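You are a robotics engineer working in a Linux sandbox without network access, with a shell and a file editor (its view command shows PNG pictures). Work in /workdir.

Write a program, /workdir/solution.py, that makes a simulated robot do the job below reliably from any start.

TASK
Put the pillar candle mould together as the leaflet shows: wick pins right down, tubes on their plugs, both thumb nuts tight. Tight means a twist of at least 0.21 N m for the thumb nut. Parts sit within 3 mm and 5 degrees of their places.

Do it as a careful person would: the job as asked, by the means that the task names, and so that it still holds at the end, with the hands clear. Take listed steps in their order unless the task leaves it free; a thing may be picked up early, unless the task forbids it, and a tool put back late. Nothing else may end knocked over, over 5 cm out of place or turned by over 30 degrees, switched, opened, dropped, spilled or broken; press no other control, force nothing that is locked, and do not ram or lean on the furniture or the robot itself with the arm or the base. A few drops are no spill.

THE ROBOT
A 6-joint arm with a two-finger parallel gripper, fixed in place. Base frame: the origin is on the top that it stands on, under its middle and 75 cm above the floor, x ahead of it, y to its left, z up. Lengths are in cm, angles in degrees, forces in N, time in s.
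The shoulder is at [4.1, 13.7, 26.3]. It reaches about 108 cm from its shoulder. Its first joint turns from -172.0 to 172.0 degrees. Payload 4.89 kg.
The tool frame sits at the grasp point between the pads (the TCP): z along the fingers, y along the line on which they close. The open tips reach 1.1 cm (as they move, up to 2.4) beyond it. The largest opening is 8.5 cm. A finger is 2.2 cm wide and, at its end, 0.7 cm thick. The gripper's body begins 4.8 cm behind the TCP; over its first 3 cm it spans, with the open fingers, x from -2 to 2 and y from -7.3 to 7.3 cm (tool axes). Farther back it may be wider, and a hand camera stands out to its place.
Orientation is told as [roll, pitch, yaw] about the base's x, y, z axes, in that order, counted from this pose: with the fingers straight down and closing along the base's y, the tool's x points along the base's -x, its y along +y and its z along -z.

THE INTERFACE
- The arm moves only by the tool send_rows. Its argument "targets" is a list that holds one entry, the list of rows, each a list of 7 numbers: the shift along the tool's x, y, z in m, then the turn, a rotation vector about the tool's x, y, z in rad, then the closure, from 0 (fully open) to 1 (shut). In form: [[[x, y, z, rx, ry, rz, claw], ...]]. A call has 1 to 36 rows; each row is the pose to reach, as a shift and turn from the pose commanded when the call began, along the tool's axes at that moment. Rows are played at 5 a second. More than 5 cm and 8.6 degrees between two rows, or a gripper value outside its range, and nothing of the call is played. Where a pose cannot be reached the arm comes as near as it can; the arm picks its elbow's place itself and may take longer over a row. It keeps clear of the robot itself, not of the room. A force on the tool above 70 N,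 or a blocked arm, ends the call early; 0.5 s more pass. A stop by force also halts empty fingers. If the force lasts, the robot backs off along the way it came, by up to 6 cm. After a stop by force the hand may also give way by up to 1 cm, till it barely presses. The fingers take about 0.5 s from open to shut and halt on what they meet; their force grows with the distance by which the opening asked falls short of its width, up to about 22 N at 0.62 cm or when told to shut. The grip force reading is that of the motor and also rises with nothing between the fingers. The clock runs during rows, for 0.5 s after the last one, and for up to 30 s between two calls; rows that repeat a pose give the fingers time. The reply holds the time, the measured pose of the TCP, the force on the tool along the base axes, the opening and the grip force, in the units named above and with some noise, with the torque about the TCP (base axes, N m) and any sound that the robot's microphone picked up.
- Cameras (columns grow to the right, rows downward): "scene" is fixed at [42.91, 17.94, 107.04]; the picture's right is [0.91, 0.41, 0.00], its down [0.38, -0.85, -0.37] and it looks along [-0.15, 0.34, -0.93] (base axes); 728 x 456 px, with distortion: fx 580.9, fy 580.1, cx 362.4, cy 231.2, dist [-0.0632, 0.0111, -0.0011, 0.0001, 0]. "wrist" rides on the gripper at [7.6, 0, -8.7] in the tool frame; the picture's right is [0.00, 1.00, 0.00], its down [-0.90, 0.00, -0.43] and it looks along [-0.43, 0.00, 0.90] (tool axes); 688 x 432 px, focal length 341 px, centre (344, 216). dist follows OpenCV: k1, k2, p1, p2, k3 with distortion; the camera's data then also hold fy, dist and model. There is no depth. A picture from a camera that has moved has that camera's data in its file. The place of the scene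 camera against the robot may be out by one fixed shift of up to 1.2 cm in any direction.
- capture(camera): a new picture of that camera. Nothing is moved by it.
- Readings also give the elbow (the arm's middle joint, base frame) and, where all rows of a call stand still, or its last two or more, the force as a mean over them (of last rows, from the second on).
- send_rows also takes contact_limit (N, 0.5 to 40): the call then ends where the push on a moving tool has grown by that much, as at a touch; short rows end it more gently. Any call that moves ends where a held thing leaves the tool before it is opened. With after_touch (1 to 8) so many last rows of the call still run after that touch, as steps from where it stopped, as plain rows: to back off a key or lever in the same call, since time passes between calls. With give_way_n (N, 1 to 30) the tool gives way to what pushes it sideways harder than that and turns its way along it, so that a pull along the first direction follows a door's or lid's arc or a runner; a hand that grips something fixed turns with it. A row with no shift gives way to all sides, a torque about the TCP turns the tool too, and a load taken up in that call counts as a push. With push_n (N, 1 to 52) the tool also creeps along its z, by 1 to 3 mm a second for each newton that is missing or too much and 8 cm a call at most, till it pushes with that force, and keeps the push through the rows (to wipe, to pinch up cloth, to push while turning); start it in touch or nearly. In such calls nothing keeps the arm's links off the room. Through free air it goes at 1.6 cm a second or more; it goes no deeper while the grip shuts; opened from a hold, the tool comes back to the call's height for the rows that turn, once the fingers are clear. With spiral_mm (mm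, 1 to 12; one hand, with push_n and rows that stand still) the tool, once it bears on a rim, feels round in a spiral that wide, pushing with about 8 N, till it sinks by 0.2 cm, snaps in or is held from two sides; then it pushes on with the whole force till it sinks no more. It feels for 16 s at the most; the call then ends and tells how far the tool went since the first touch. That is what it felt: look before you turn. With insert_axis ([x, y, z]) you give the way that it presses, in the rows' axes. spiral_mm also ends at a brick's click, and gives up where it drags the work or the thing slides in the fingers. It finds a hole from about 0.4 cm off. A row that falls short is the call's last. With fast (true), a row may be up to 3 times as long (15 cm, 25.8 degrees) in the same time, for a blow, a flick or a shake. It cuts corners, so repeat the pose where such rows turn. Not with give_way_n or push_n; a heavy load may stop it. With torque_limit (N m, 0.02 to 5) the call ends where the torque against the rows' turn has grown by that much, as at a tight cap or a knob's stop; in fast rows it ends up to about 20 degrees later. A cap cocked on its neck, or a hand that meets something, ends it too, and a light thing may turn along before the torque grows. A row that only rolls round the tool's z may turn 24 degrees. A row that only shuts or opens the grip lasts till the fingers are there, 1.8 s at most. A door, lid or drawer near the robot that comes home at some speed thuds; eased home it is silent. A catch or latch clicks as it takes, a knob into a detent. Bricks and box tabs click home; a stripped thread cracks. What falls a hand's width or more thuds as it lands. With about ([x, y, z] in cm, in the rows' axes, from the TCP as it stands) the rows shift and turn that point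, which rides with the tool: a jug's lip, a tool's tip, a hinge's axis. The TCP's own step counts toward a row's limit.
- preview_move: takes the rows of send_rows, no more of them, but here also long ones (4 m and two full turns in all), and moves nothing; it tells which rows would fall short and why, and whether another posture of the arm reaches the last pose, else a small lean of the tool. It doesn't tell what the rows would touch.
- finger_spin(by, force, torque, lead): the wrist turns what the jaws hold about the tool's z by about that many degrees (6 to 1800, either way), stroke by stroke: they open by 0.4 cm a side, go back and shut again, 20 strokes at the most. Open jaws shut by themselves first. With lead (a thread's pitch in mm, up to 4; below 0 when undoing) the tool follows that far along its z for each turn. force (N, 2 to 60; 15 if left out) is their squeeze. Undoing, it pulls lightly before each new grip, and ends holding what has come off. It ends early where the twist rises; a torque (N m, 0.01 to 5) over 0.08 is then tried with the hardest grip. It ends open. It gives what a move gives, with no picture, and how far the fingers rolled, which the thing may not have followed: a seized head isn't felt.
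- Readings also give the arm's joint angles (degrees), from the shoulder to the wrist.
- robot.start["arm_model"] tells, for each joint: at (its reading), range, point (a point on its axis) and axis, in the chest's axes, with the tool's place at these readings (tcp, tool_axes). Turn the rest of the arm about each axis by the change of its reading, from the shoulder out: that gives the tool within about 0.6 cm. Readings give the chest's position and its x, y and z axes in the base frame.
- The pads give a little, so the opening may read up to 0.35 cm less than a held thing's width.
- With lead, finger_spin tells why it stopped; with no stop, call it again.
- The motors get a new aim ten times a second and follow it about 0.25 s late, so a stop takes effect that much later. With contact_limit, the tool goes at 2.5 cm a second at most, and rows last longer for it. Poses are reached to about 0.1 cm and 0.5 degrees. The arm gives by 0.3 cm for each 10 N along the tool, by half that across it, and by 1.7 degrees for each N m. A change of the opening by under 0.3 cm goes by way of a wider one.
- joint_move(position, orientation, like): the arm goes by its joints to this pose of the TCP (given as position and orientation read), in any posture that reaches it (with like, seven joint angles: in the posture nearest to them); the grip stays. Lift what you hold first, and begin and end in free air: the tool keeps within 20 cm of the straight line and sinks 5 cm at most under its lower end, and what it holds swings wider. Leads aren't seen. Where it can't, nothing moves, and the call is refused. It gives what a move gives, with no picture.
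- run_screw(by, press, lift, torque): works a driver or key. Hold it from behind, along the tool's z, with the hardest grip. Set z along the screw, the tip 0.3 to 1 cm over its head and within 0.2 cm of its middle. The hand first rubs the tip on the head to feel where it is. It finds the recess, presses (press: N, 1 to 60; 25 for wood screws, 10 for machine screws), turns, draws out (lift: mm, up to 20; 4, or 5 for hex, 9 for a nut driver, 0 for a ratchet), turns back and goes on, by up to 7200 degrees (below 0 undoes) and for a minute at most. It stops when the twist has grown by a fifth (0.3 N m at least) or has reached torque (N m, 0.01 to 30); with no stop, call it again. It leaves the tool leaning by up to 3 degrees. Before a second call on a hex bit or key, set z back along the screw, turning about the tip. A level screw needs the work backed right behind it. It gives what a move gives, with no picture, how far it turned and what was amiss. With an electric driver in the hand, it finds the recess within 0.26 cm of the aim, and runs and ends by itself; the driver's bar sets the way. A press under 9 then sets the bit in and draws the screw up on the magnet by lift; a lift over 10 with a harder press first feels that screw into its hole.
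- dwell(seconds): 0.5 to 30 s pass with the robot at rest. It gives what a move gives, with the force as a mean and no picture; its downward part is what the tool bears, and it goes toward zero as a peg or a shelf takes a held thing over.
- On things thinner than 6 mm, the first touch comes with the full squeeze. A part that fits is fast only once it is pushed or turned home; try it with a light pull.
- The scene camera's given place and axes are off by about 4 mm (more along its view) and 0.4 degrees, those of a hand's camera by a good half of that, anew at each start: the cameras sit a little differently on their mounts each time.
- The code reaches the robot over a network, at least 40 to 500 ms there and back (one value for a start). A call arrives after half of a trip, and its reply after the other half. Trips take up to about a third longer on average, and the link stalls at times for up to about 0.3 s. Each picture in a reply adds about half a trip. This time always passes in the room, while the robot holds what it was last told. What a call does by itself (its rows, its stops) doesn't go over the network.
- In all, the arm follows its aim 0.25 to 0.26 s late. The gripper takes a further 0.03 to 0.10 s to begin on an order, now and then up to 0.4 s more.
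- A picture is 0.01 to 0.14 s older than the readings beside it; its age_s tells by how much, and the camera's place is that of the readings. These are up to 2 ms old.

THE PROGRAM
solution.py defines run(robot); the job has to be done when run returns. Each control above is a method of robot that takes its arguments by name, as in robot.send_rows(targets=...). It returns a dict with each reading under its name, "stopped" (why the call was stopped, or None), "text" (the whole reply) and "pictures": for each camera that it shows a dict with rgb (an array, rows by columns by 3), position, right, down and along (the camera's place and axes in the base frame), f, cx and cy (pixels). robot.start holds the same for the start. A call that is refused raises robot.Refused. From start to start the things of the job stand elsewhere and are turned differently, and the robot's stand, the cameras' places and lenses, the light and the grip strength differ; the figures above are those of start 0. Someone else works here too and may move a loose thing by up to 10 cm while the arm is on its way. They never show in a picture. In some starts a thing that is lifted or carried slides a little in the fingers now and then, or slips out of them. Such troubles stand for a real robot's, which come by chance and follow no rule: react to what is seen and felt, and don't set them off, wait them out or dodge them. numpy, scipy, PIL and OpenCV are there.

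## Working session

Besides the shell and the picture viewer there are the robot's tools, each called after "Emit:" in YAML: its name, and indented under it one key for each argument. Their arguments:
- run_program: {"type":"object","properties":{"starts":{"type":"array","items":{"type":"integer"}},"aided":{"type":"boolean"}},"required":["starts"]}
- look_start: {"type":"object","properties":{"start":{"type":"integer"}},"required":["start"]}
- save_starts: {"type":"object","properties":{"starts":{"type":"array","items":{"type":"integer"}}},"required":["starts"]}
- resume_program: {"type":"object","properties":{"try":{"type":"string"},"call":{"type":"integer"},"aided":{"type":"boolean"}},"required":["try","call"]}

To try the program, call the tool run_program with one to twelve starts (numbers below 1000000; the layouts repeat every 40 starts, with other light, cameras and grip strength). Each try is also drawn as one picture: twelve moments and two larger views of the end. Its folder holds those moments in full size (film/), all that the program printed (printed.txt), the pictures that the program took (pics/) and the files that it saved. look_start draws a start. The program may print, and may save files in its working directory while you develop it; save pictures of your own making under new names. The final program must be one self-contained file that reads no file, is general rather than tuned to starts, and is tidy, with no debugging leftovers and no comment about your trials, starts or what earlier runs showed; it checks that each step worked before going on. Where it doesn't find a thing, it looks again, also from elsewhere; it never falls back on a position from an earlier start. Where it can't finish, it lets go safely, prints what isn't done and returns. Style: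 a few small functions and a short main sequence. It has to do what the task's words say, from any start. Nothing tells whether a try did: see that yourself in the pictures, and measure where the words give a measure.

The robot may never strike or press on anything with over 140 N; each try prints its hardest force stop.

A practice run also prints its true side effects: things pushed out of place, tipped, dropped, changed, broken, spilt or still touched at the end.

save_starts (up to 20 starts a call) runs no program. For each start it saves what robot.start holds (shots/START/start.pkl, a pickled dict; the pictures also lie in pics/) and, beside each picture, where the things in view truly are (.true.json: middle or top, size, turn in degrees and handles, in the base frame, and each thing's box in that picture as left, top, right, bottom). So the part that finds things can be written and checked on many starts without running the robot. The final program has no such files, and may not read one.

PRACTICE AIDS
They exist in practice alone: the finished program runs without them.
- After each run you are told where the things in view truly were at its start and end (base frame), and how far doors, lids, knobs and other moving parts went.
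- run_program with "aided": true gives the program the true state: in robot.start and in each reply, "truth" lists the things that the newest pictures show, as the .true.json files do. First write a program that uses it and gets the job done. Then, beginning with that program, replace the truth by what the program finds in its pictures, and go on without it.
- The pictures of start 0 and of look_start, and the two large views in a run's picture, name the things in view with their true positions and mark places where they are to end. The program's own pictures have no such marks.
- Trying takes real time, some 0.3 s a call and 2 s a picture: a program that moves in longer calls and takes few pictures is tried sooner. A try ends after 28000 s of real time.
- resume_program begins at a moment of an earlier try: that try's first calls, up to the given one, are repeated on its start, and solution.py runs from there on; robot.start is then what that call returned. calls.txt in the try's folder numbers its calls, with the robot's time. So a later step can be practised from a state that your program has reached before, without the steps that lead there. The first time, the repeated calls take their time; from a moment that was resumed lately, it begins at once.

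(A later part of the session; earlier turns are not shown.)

View /workdir/runs/027_start19/film.png

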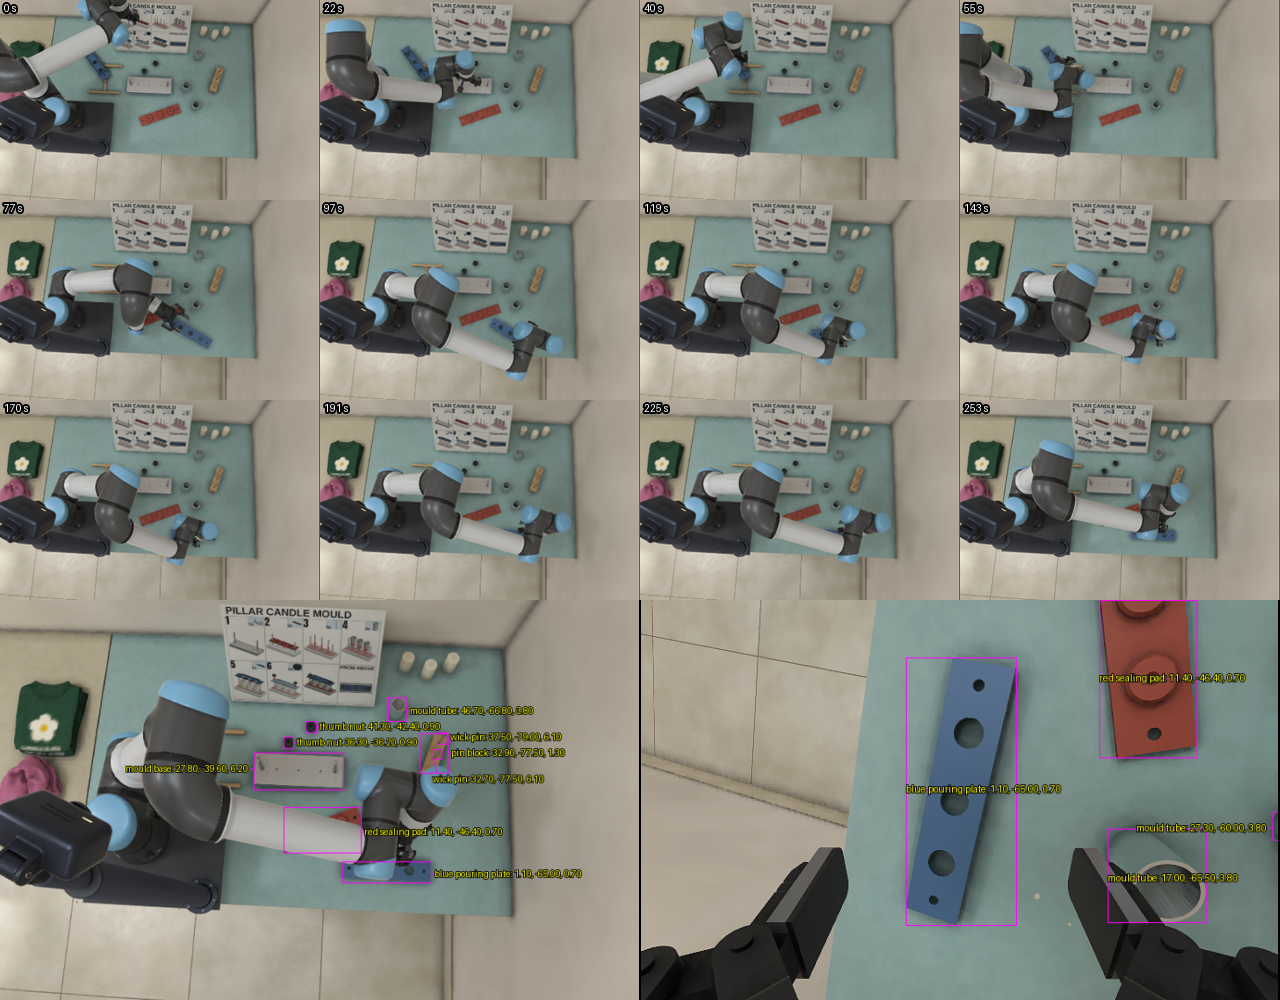

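```bash
cd /workdir && wc -l src/*.py && cat src/a_head.py src/b_arm.py
```

```text
  148 src/a_head.py
  147 src/b_arm.py
  466 src/c_vision.py
  239 src/d_bench.py
  357 src/e_job.py
   83 src/z_debug.py
 1440 total
"""Put the pillar candle mould together: pad, wick pins, tubes, pouring plate, thumb nuts.

Lengths are in cm and angles in degrees. Poses are 4 x 4 matrices. A part's own frame lies in
the middle of its underside, with z up and x along its length.
"""
from contextlib import suppress
from heapq import heappop, heappush
from itertools import product

import cv2
import numpy as np
from numpy.linalg import inv, norm
from scipy import ndimage
from scipy.optimize import minimize
from scipy.spatial.transform import Rotation

# The kit: length, width and height of each thing, and the height at which each part sits.
SIZE = {"base": (25.0, 9.0, 2.2), "block": (15.0, 4.0, 2.6), "pad": (23.2, 5.4, 0.6),
        "plate": (24.0, 5.4, 0.5), "pin": (0.4, 0.4, 11.0), "tube": (4.1, 4.1, 7.5),
        "nut": (3.0, 3.0, 1.7), "stud": (0.8, 0.8, 12.4)}
SEAT = {"pad": 2.2, "pin": 0.6, "tube": 2.8, "plate": 10.3, "nut": 11.55}
FLAT, ROUND = ("pad", "plate"), ("tube", "nut")
PLUGS, STUDS, SLOTS = (-6.2, 0.0, 6.2), (-10.25, 10.25), (-5.0, 0.0, 5.0)
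PLUG_TOP, STUD_TOP, RIM_TOP, SLOT_FLOOR, PITCH = 3.5, 12.4, 1.3, 0.6, 0.125

# The job. For each part: how deep the fingers take it, the height at which it begins to enter,
# its play there, how hard it is pushed, and how far short of its seat it may be let go.
STEPS = ([("pad", 0.0)] + [("pin", x) for x in PLUGS] + [("tube", x) for x in PLUGS]
         + [("plate", 0.0)] + [("nut", x) for x in STUDS])
BITE = {"pad": 1.2, "pin": 4.6, "tube": 3.8, "plate": 1.1, "nut": 1.4}
HOLD = {"pad": 0.3, "pin": 8.2, "tube": 5.5, "plate": 0.25, "nut": 1.1}
MOUTH = {"pad": STUD_TOP, "pin": PLUG_TOP, "tube": PLUG_TOP, "plate": STUD_TOP, "nut": STUD_TOP}
PLAY = {"pad": 0.07, "pin": 0.25, "tube": 0.12, "plate": 0.07, "nut": 0.07}
PUSH = {"pad": 2.5, "pin": 4.0, "tube": 6.0, "plate": 2.5, "nut": 4.0}
SHORT = {"pad": 1.6, "pin": 1.4, "tube": 0.25, "plate": 0.25, "nut": 0.3}
PRESS_GAP = {"pad": 1.4, "pin": 0.0, "tube": 3.2, "plate": 4.6, "nut": 1.2}
TIGHT_NM, NUT_BITE, NUT_TRAVEL, NUT_SLACK = 0.3, 0.55, 0.75, 0.08
JAW_PLAY, TIP_GAP, CRUISE, MOST_SLANT = 1.2, 0.12, 17.0, 56

# The robot: its first axis, its links, its mast and its mounting plate.
SHOULDER = np.array([6.0, 0.0, 26.3])
UPPER_ARM, FOREARM, SIDE_STEP, WRIST, HAND = 42.5, 39.2, 13.4, 10.0, 24.2
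MAST = np.array([-8.5, -17.2])
MOUNT_MIDDLE, MOUNT_HALF, MOUNT_TOP = np.array([1.5, -5.0]), np.array([14.0, 18.0]), 10.0
FULL_GAP = 8.5


class Trouble(Exception):
    """A step did not work out; it may be tried again."""


class Failure(Exception):
    """The job cannot be finished."""


# ---------------------------------------------------------------- geometry

def pose(shift=(0, 0, 0), turn=(0, 0, 0)):
    T = np.eye(4)
    T[:3, :3] = cv2.Rodrigues(np.radians(np.array(turn, float)))[0]
    T[:3, 3] = shift
    return T


def flat(x, y, z=0.0, yaw=0.0):
    return pose((x, y, z), (0, 0, yaw))


def up(T, height):
    return pose((0, 0, height)) @ T


def carry_points(T, points):
    return np.asarray(points, float) @ T[:3, :3].T + T[:3, 3]


def turn_of(T):
    return Rotation.from_matrix(T[:3, :3]).as_rotvec(degrees=True)


def heading(vector):
    return np.degrees(np.arctan2(vector[1], vector[0]))


def direction(angle):
    return np.array([np.cos(np.radians(angle)), np.sin(np.radians(angle)), 0.0])


def apart(A, B):
    return norm(A[:3, 3] - B[:3, 3])


def facing(T, way):
    """T, or T turned end for end, whichever has its x point this way."""
    return T @ flat(0, 0, 0, 180 * (T[:3, 0] @ way < 0))


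def middle_of(kind, T):
    return carry_points(T, (0, 0, SIZE[kind][2] / 2))


def offset(kind, A, B):
    """How far apart the middles of two such things lie."""
    return norm(middle_of(kind, A) - middle_of(kind, B))


def box_corners(xs, ys, zs):
    return np.array(list(product(xs, ys, zs)), float)


def corners_of(kind):
    length, width, height = SIZE[kind]
    return box_corners((-length / 2, length / 2), (-width / 2, width / 2), (0, max(height, RIM_TOP)))


def tilt(T):
    return np.degrees(np.arccos(np.clip(T[2, 2], -1, 1)))


def overturn(kind):
    """The step that turns a part upside down in its place."""
    return pose((0, 0, SIZE[kind][2]), (180, 0, 0))


def fallen(T):
    return tilt(T) > 40


def best_option(options, rating, feasible):
    """Of these (drawback, option) pairs the feasible one with about the least drawback plus rating."""
    heap = sorted((drawback, index, False) for index, (drawback, _) in enumerate(options))
    rank = due = 0
    while heap:
        cost, index, rated = heappop(heap)
        option = options[index][1]
        if not rated:
            heappush(heap, (cost + rating(option), index, True))
        elif (rank := rank + 1) > due:
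            if feasible(option):
                return option
            due = int(1.12 * rank)
    raise Trouble("the place is out of reach")


DOWN = pose(turn=(0, 180, 0))
CAMERA = pose((7.56, 0, -8.63), (0, -25.5, 0)) @ pose(turn=(0, 0, 90))


# ---------------------------------------------------------------- the arm

def posture(T):
    """First joint, last joint, and the room (cm) left to the arm's limits at this tool pose."""
    centre = T[:3, 3] - HAND * T[:3, 2] - SHOULDER
    first = heading(centre) - np.degrees(np.arcsin(SIDE_STEP / max(norm(centre[:2]), SIDE_STEP)))
    ahead, left = direction(first), direction(first + 90)
    link = np.cross(T[:3, 2], left)
    bend, link = norm(link), link / max(norm(link), 1e-6)
    last = heading((T[:3, 1] @ np.cross(link, T[:3, 2]), T[:3, 1] @ link))
    out, high = (centre - WRIST * link) @ ahead, (centre - WRIST * link)[2]
    span = max(np.hypot(out, high), 1.0)
    spread = (UPPER_ARM ** 2 + span ** 2 - FOREARM ** 2) / (2 * UPPER_ARM * span)
    elbow = UPPER_ARM * np.sin(np.arctan2(out, high) - np.arccos(np.clip(spread, -1, 1)))
    mast_out, mast_left = np.array([ahead[:2], left[:2]]) @ (MAST - SHOULDER[:2])
    to_mast = np.hypot(mast_out - elbow, mast_left - np.clip(mast_left, 0, SIDE_STEP))
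    return first, last, min(out - 13.5, 80.5 - span, to_mast - 11.2, (170 - abs(last)) / 5, 20 * bend - 9)


def split_yaw(T):
    """The tool's yaw, counted the way the wrist has to wind, and its remaining lean."""
    first, last, _ = posture(T)
    return first - last, turn_of(flat(0, 0, 0, last - first) @ T @ DOWN)


def glide(A, B, step=4.0, swing=7.0):
    """Poses on the straight line from A to B; the wrist does not pass its stop."""
    (yaw_a, lean_a), (yaw_b, lean_b) = split_yaw(A), split_yaw(B)
    angle = abs(yaw_b - yaw_a) + norm(lean_b - lean_a)
    count = int(max(apart(A, B) / step, angle / swing)) + 1
    shares = np.arange(1, count + 1) / count
    if count > 2:
        shares = np.r_[(np.arange(count) + 0.5) / count, 1.0]
    return [flat(*(A + s * (B - A))[:3, 3], yaw_a + s * (yaw_b - yaw_a))
            @ pose(turn=lean_a + s * (lean_b - lean_a)) @ DOWN for s in shares]


def path_through(stations, **pace):
    return [T for A, B in zip(stations, stations[1:]) for T in glide(A, B, **pace)]


def raised(T, height):
    """T lifted to this height, and moved towards the middle of the arm's reach if need be."""
    if T[2, 3] >= height:
        return T
    T = up(T, height - T[2, 3])
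    outward, to_go = direction(heading(T[:3, 3] - SHOULDER)), 60 - norm((T[:3, 3] - SHOULDER)[:2])
    options = [pose(outward * shift) @ T for shift in np.linspace(0, to_go, int(abs(to_go)) + 1)]
    return next((option for option in options if posture(option)[2] >= 0), T)


def claw_for(gap):
    return float(1 - gap / FULL_GAP)


class Arm:
    """Moves the tool to poses in the base frame and keeps the latest readings."""

    def __init__(self, robot):
        self.robot = robot
        self.camera, self.claw, self.held, self.taken_from = CAMERA, 0.0, None, None
        self.read(robot.start)

    def read(self, reply):
        self.reply, self.gap = reply, reply["finger_gap"]
        turn = Rotation.from_euler("xyz", reply["orientation"], degrees=True)
        self.T = pose(reply["position"], turn.as_rotvec(degrees=True)) @ DOWN
        return reply

    def rows(self, poses):
        rows, before = [], np.zeros(3)
        for T in poses:
            step = inv(self.T) @ T
            turn = turn_of(step)
            if norm(turn - before) > 180:
                turn *= 1 - 360 / norm(turn)
            before = turn
            rows.append([*(step[:3, 3] / 100).tolist(), *np.radians(turn).tolist(), self.claw])
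        return rows

    def send(self, poses, **options):
        return self.read(self.robot.send_rows(targets=[self.rows(poses)], **options))

    def can_follow(self, stations):
        for pace in (1, 1.5, 2, 3, 5, 12):
            poses = path_through([self.T, *stations], step=3 * pace, swing=9 * pace)
            if len(poses) <= 36:
                break
        return "would fall short" not in self.robot.preview_move(targets=[self.rows(poses[:36])])

    def follow(self, *stations):
        """Go through free air by way of these poses."""
        poses = path_through([self.T, *stations])
        while poses:
            part, poses = poses[:34], poses[34:]
            reply = self.send(part + part[-1:] * 2)
            if reply["stopped"] or apart(self.T, part[-1]) > 1.5:
                raise Trouble(f"the arm did not get there ({reply['stopped'] or 'out of reach'})")

    def route(self, goal, height, start=None):
        """Stations to the goal, crossing at this height at least."""
        A, B = raised(self.T if start is None else start, height), raised(goal, height)
        middle = glide(A, B, step=apart(A, B) / 1.5 + 0.01, swing=720)[0]
        outward = direction(heading(middle[:3, 3] - SHOULDER))
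        options = [[A, pose(outward * bulge) @ middle, B, goal] for bulge in (0, 5, 10, 15, 20)]
        return max(options, key=lambda o: min(0, *(posture(T)[2] for T in path_through(o[:3]))))

    def travel(self, goal, height):
        self.follow(*self.route(goal, height))

    def feel(self, goal, limit=4.0):
        """Go slowly to the goal; False if the tool touched something on the way."""
        poses = glide(self.T, goal, step=max(0.5, apart(self.T, goal) / 30))
        reply = self.send(poses + poses[-1:], contact_limit=limit)
        return not reply["stopped"] and apart(self.T, goal) < 0.8

    def settle(self, goal, points=((0, 0, 0),), within=(0.05, 0.05, 0.15)):
        """Nudge the tool till these points of its frame are this near their places at the goal."""
        for slack in np.linspace(1, 2, 12):
            miss = carry_points(goal, points) - carry_points(self.T, points)
            askew = norm(turn_of(inv(self.T) @ goal))
            if norm(miss / within, axis=1).max() < slack and askew < 0.6:
                return
            twisted = askew > 0.4 or norm((miss - miss.mean(0)) / within, axis=1).max() > slack / 2
            self.send([goal if twisted else pose(miss.mean(0)) @ self.T] * 2)

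    def lower_to(self, goal, force):
        """Creep straight down, pressing with this force; returns how far above the goal the tool stops."""
        while True:
            before = (self.T - goal)[2, 3]
            count = int(np.clip((before + 0.1) / (0.03 * force) + 2, 3, 36))
            reply = self.send([self.T] * count, push_n=force, insert_axis=(-self.T[2, :3]).tolist())
            left = (self.T - goal)[2, 3]
            if before - left < 0.08 or reply["mean force"][2] > 0.7 * force or left < -1:
                return left

    def set_gap(self, gap):
        self.claw = claw_for(gap)
        self.send([self.T] * 4)

    def shut_on(self, width):
        """Close the fingers gently on a thing of this width, then squeeze."""
        claws = [*np.linspace(self.claw, claw_for(width), 4)[1:].tolist(), 1.0, 1.0]
        self.claw = 1.0
        self.read(self.robot.send_rows(targets=[[[0.0] * 6 + [claw] for claw in claws]]))
```

```bash
cd /workdir && cat src/e_job.py
```

```text
# ---------------------------------------------------------------- picking up

def grips(kind, rest):
    """Ways to hold a part that rests tilted by this angle: drawback, and tool pose in its frame.

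    A fallen part is best taken at a slant, so that the hand can turn it towards upright."""
    _, width, height = SIZE[kind]
    if kind in FLAT:
        turns = list(product((0, 180), (0, 0.25, -0.25), range(-12, 13, 6)))
        plain = product(range(-35, 36, 7), (0, -2, 2, -3.5, 3.5, -5, 5, -7, 7))
        righting = [(0, 120, 9.3), (1, 126, 9.3)]
    else:
        turns = list(product(range(0, 360, 15), [0], [0]))
        plain = product(range(-21, 22, 7), [0])
        righting = [(abs(lean - 45) / 7, rest - lean, 0) for lean in (38, 45, 52)]
    ways = [(abs(lean) / 7 + (shift / 3) ** 2 + 4, rest + lean, shift) for lean, shift in plain]
    if rest:
        ways = [(cost, side * slant, side * shift) for cost, slant, shift in ways + righting for side in (-1, 1)]
    for (cost, slant, shift), (yaw, aside, roll) in product(ways, turns):
        depth = BITE[kind] + HOLD[kind] - height + width / 2 * abs(np.radians(roll))
        yield (cost + abs(aside) + abs(roll) / 1.2,
               flat(shift, aside, HOLD[kind], 0) @ pose(turn=(roll, 0, 0)) @ flat(0, 0, 0, yaw * (kind not in FLAT))
               @ pose(turn=(0, slant, 0)) @ DOWN @ flat(0, 0, depth - tip_reach(width), yaw * (kind in FLAT)))


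def tip_height(T, width):
    """How low the fingertips come as they close on a thing of this width."""
    tips = [box_corners((-1.1, 1.1), (-gap / 2 - 0.7, gap / 2 + 0.7), (tip_reach(gap),))
            for gap in (width, width + JAW_PLAY)]
    return carry_points(T, np.vstack(tips))[:, 2].min()


def off_bench(T, width):
    """A grasp, lifted between its jaws as far as keeps the fingertips off the bench."""
    way = (0, 0, 1) - T[2, 1] * T[:3, 1]
    return pose(way / way[2] * max(0, TIP_GAP - tip_height(T, width))) @ T


def takes_hold(kind, part, grasp):
    """Whether both fingertips come far enough down the part's sides."""
    _, width, height = SIZE[kind]
    tips = carry_points(inv(part) @ grasp, box_corners((-1.1, 1.1), (-width / 2, width / 2), [tip_reach(width)]))
    if abs(part[2, 2]) < 0.6:
        depths = 0.18 * width - tips @ part[2, :3]
    else:
        depths = tips[:, 2] if part[2, 2] < 0 else (RIM_TOP if kind == "plate" else height) - tips[:, 2]
        depths -= BITE[kind] / 3.3
    return depths.reshape(2, 2).max(0).min() > 0


def way_out(kind, part, grasp, rating):
    """Stations that lift a part, first drawing it from under the robot's mounting plate."""
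    columns, lifted = columns_of(kind, part), up(grasp, 3)
    shifts = [length * direction(yaw) for length in range(25) for yaw in range(0, 360, 30)]
    options = [(norm(shift) / 2, pose(shift) @ lifted) for shift in shifts
               if (beside_mount(columns[:, :3] + shift) > columns[:, 3] + 1.2).all()]
    return [up(grasp, 2.5), best_option(options, rating, np.any) if options[0][0] else lifted]


def approach(arm, grasp):
    """Stations to the place above a grasp from which the part is looked at."""
    hover = raised(grasp, grasp[2, 3] + 7.5)
    if apart(arm.T, hover) < 3 and norm(turn_of(inv(arm.T) @ hover)) < 20:
        return [hover]
    return arm.route(hover, CRUISE)


def choose_grasp(bench, kind, part):
    """The best grasp that the arm can reach, and the stations that lift the part from there."""
    arm, width = bench.arm, SIZE[kind][1]
    rating = bench.awkwardness(width + JAW_PLAY, skip=part)
    inward = pose(-0.4 * direction(heading(part[:3, 3] - SHOULDER)))
    ends = [part, part @ overturn(kind)] if fallen(part) and kind in ("pin", "tube") else [part]
    options = [(drawback, end @ grip) for drawback, grip in grips(kind, 90 * int(tilt(part) / 90 + 4 / 9))
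               for end in ends]
    options = [(drawback + 8 * abs(T[2, 1]) * (kind not in FLAT), off_bench(T, width))
               for drawback, T in options if T[2, 2] < -0.4]

    def feasible(T):
        lift = way_out(kind, part, T, rating)
        return arm.can_follow([*approach(arm, T), inward @ T, T, *lift, raised(lift[-1], CRUISE)])
    grasp = best_option([option for option in options if takes_hold(kind, part, option[1])], rating, feasible)
    return grasp, way_out(kind, part, grasp, rating)


def locate(bench, kind):
    """Go to a loose part and look at it closely; returns its pose."""
    for _ in range(8):
        guess = bench.find(kind)
        if fallen(guess):
            bench.aim_at(middle_of(kind, guess), 24, range(0, 360, 20), (25, 10, -5))
        else:
            bench.arm.follow(*approach(bench.arm, choose_grasp(bench, kind, guess)[0]))
        seen = bench.find_again(kind, guess)
        if seen is not None:
            return seen
    raise Trouble(f"the {kind} was never where it had been seen")


def pick(bench, kind, part):
    """Take hold of a part, lift it, and see that it has come along."""
    arm, width = bench.arm, SIZE[kind][1]
    grasp, lift = choose_grasp(bench, kind, part)
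    arm.claw = claw_for(width + JAW_PLAY)
    arm.follow(*approach(arm, grasp), up(grasp, BITE[kind] + 1))
    if not arm.feel(up(grasp, 0.15)):
        grasp = up(arm.T, TIP_GAP + tip_reach(width) - tip_reach(width + JAW_PLAY))
        if not takes_hold(kind, part, grasp):
            raise Trouble(f"the fingers met something on the way to the {kind}")
    arm.settle(grasp, within=(0.09, 0.09, np.clip(tip_height(grasp, width) - 0.08, 0.04, 0.2)))
    if kind == "pin" and fallen(part):
        arm.lower_to(up(grasp, -TIP_GAP), 2.0)
    arm.shut_on(width)
    arm.held, arm.taken_from = square_in_hand(kind, inv(arm.T) @ part), part
    (bench.forget if holds(arm, kind) else bench.strike_off)(kind, part)
    check_held(arm, kind)
    arm.follow(*lift)
    if see_in_hand(bench, kind) > BITE[kind] / 3:
        raise Trouble(f"the {kind} slid in the fingers")


def square_in_hand(kind, held):
    """The part as the jaws centre it, its y turned to point along the line on which they close."""
    if kind in ("pin", "tube") and inv(held)[2, 3] < SIZE[kind][2] / 2:
        held = held @ overturn(kind)
    across = DOWN @ held
    slant, roll = heading((across[2, 2], across[0, 2])), -np.degrees(np.arcsin(across[1, 2]))
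    return DOWN @ pose(across[:3, 3] * (1, 0, 1), (0, slant, 0)) @ pose(turn=(roll * (kind in FLAT), 0, 0))


def holds(arm, kind):
    width = SIZE[kind][1]
    return arm.held is not None and abs(arm.gap - width) < min(0.5, 0.6 * width)


def check_held(arm, kind):
    if not holds(arm, kind):
        raise Trouble(f"the {kind} is not in the fingers")


def see_in_hand(bench, kind):
    """Measure where the part sits in the fingers; returns how far it has slid."""
    arm, before = bench.arm, bench.arm.held
    check_held(arm, kind)
    arm.held = pose_in_hand(bench.look(), kind, before)
    return apart(arm.held, before)


def let_go(arm):
    """Open the fingers a little if they are shut, and lift the hand clear."""
    if arm.claw == 1.0:
        arm.set_gap(min(arm.gap + JAW_PLAY, FULL_GAP))
    arm.held = None
    arm.follow(up(arm.T, np.clip(CRUISE - arm.T[2, 3], 0, 4)), raised(arm.T, CRUISE))
    arm.claw = 0.0


def lay_down(bench, kind):
    """Lower the held part on a bare patch of the bench, as nearly upright as the grip allows.

    A pad or plate that has been turned over is set down sloping, one end on the bench."""
    arm, slant = bench.arm, turn_of(DOWN @ bench.arm.held)[1]
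    halfway, most = (abs(slant) - 80, 130) if kind in FLAT else (90, 90 + MOST_SLANT)
    rest = 0 if abs(slant) < MOST_SLANT and kind != "pin" else halfway if abs(slant) < most else 180
    resting = pose(turn=(0, np.copysign(rest, slant), 0))
    resting = up(resting, -carry_points(resting, corners_of(kind))[:, 2].min())
    room = ndimage.distance_transform_edt(ndimage.binary_closing(bench.green) & ~bench.covered(1.0))
    spots = bench.cells[::5, ::5][room[::5, ::5] > 6]
    places = [flat(*spot, yaw) @ resting for spot in spots for yaw in range(0, 360, 30)]
    options = [(apart(T, arm.T) / 30 + max(0, 6 - bench.read_map(room, carry_points(T, corners_of(kind))).min()), T)
               for T in places]
    awkwardness = bench.awkwardness(SIZE[kind][1] + JAW_PLAY)
    onward = [grip for drawback, grip in grips(kind, rest * (rest >= 90))
              if drawback == 0 and (resting @ grip)[2, 2] < -0.4 and abs((resting @ grip)[2, 1]) < 0.01][:4]

    def rating(T):
        return awkwardness(T @ inv(arm.held)) + min((awkwardness(T @ grip) for grip in onward), default=0)

    def stations(T):
        return arm.route(up(T, 1.5) @ inv(arm.held), STUD_TOP + 2 + (T @ inv(arm.held))[2, 3] + SIZE[kind][2])
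    place = best_option(options, rating, lambda T: arm.can_follow(stations(T)))
    arm.follow(*stations(place))
    if arm.feel(up(place, 0.3 * (rest % 90 == 0)) @ inv(arm.held), 2.5) and rest % 90 == 0:
        arm.lower_to(place @ inv(arm.held), 2.0)
    let_go(arm)
    bench.scan(middle_of(kind, place), 30)


def fetch(bench, kind):
    """Get a part into the fingers. One that has fallen over is first stood up, unless it is a pin."""
    for _ in range(5):
        part = locate(bench, kind)
        pick(bench, kind, part)
        if not fallen(part) or kind == "pin" and tilt(DOWN @ bench.arm.held) < MOST_SLANT:
            return
        lay_down(bench, kind)
    raise Trouble(f"the {kind} could not be turned upright")


# ---------------------------------------------------------------- fitting

def is_over(arm, seat):
    return arm.held is not None and norm((arm.T @ arm.held - seat)[:2, 3]) < 1


def insert(bench, kind, seat, mouth):
    """Bring the held part to a seat that it begins to enter this far above."""
    arm, awkwardness = bench.arm, bench.awkwardness(SIZE[kind][1] + JAW_PLAY)

    def stations(T):
        above = up(T, STUD_TOP + 1 + BITE[kind] - T[2, 3]) @ inv(arm.held)
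        return [arm.T] if is_over(arm, T) else arm.route(above, above[2, 3])
    turns = [(0, seat @ flat(0, 0, 0, yaw)) for yaw in range(0, 360, 180 if kind in FLAT else 15)]
    seat = best_option(turns, lambda T: awkwardness(T @ inv(arm.held)),
                       lambda T: arm.can_follow([*stations(T), T @ inv(arm.held)]))
    arm.follow(*stations(seat))
    left = min(mouth, (arm.T @ arm.held - seat)[2, 3])
    guides = [(x, 0, 0) for x in (STUDS if kind in FLAT else (0,))]
    for attempt in range(10):
        see_in_hand(bench, kind)
        shift = PLAY[kind] * np.sqrt(attempt / 2) * direction(137.5 * attempt)
        aim = pose(shift) @ up(seat, left + 0.4) @ inv(arm.held)
        if arm.feel(aim, 2.5):
            arm.settle(aim, carry_points(arm.held, guides), (*[max(0.05, PLAY[kind] / 3)] * 2, 0.15))
        left = arm.lower_to(seat @ inv(arm.held), PUSH[kind])
        check_held(arm, kind)
        if left < SHORT[kind]:
            return let_go(arm)
        arm.feel(up(arm.T, 0.5 + max(0, mouth - left) * (kind not in FLAT)), 10)
        left = min(left, mouth) if kind in FLAT else mouth
    raise Trouble(f"the {kind} does not go down")


def press_home(bench, kind, x, sunk=0.0):
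    """Press lightly on a part in its place; returns how far it stands proud, below 0 if it is missing."""
    arm, gap = bench.arm, PRESS_GAP[kind]
    top = up(bench.seat(kind, x), max(SIZE[kind][2], RIM_TOP) + tip_reach(gap) - sunk)
    place = min((top @ flat(0, 0, 0, yaw) @ DOWN for yaw in (0, 180)), key=bench.awkwardness(gap))
    arm.claw = claw_for(gap)
    arm.travel(raised(up(place, 2), CRUISE), CRUISE)
    if arm.feel(up(place, 0.5), 3.0):
        arm.lower_to(place, PUSH[kind])
    proud = (arm.T - place)[2, 3]
    arm.follow(raised(up(place, 2), CRUISE))
    arm.claw = 0.0
    return proud


def put_back(bench, kind):
    """Set the held part down where it was taken from, or else on a bare patch, or else right here."""
    arm = bench.arm
    with suppress(Trouble):
        if not fallen(arm.taken_from) and not bench.on_mould(arm.taken_from[:3, 3]):
            insert(bench, kind, arm.taken_from, 2.0)
    with suppress(Trouble):
        if holds(arm, kind):
            lay_down(bench, kind)
    if holds(arm, kind):
        arm.feel(up(arm.T, -arm.T[2, 3]), 3.0)


def recover(bench, kind, seat):
    """After a mishap, free the hand and look round; tells whether the part was left at its seat."""
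    arm, spots = bench.arm, [bench.arm.T]
    stuck = holds(arm, kind) and is_over(arm, seat) and not arm.feel(raised(arm.T, 24), 6)
    if holds(arm, kind) and not stuck:
        put_back(bench, kind)
    at_seat = is_over(arm, seat)
    if arm.held is not None:
        bench.mislaid.add(kind)
        spots = glide(arm.T, flat(*arm.taken_from[:3, 3]) @ DOWN, step=25, swing=720)
    let_go(arm)
    for spot in spots:
        bench.scan(spot[:3, 3])
    return at_seat


def height_error(bench, kind, x, sunk=0.0):
    """How far a part stands above its place, by sight or else by touch; below 0 if it is missing."""
    return 0.0 if bench.inspect(kind, x, sunk) else press_home(bench, kind, x, sunk)


def fit_part(bench, kind, x):
    """Fetch a part and put it in its place; if it gets away or sits badly, take it up again."""
    proud = -np.inf
    for _ in range(7):
        seat, at_seat = bench.seat(kind, x), True
        try:
            if proud > 0:
                pick(bench, kind, up(seat, proud))
            else:
                fetch(bench, kind)
            insert(bench, kind, seat, MOUTH[kind] - SEAT[kind])
        except Trouble as trouble:
            print(f"Trying again: {trouble}.")
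            at_seat = recover(bench, kind, seat)
        proud = height_error(bench, kind, x) if at_seat else -np.inf
        if abs(proud) < 0.3:
            return bench.fitted.append((kind, x))
    raise Trouble(f"the {kind} could not be fitted")


# ---------------------------------------------------------------- the thumb nuts

def over_nut(bench, x, sunk):
    """The tool pose for turning a nut that has sunk this far, the fingertips above the plate's rim."""
    reach = SIZE["nut"][2] - NUT_BITE + tip_reach(SIZE["nut"][1]) - min(sunk, NUT_TRAVEL)
    return flat(*up(bench.seat("nut", x), reach)[:3, 3], split_yaw(bench.arm.T)[0]) @ DOWN


def spin(bench, x, sunk, by):
    """Turn a nut on; returns how far it has sunk and whether it has come tight."""
    arm, place = bench.arm, over_nut(bench, x, sunk)
    arm.feel(place)
    arm.settle(place, within=(0.07, 0.07, 0.07))
    reply = arm.read(arm.robot.finger_spin(by=float(by), force=15, torque=TIGHT_NM, lead=10 * PITCH))
    return sunk + reply["fingers rolled"] / 360 * PITCH, "torque asked" in (reply["stopped"] or "")


def turn_nut(bench, x, sunk, goal):
    """Turn a nut till it has sunk to the goal or is tight; tells whether it is tight."""
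    arm, tight = bench.arm, False
    arm.claw = claw_for(SIZE["nut"][1] + JAW_PLAY)
    arm.travel(up(over_nut(bench, x, sunk), 2), CRUISE)
    for _ in range(8):
        by = (goal - sunk) / PITCH * 360
        if by > 45 and not tight:
            sunk, tight = spin(bench, x, sunk, min(by, 1000))
    let_go(arm)
    return tight


def tighten_nuts(bench):
    """Run both nuts nearly down first: one tightened alone would tip the plate over its tube."""
    for x in STUDS:
        turn_nut(bench, x, 0.0, NUT_TRAVEL - NUT_SLACK)
        bench.inspect("nut", x)
    for x in STUDS[::-1] * 2:
        if not turn_nut(bench, x, NUT_TRAVEL - NUT_SLACK / 2, 2 * NUT_TRAVEL):
            raise Trouble("a thumb nut did not come tight")
        if abs(height_error(bench, "nut", x, NUT_TRAVEL)) > 0.3:
            raise Trouble("a thumb nut is stuck above the plate")


def run(robot):
    bench = Bench(Arm(robot))
    try:
        bench.survey()
        for kind, x in STEPS:
            fit_part(bench, kind, x)
        tighten_nuts(bench)
        print("The mould is together and both thumb nuts are tight.")
    except (Trouble, Failure, robot.Refused) as reason:
        undone = [f"fit a {kind}" for kind, x in STEPS if (kind, x) not in bench.fitted]
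        print(f"Stopped: {reason}. Not done: {', '.join([*undone, 'tighten the thumb nuts'])}.")
        with suppress(Trouble, robot.Refused):
            let_go(bench.arm)
```

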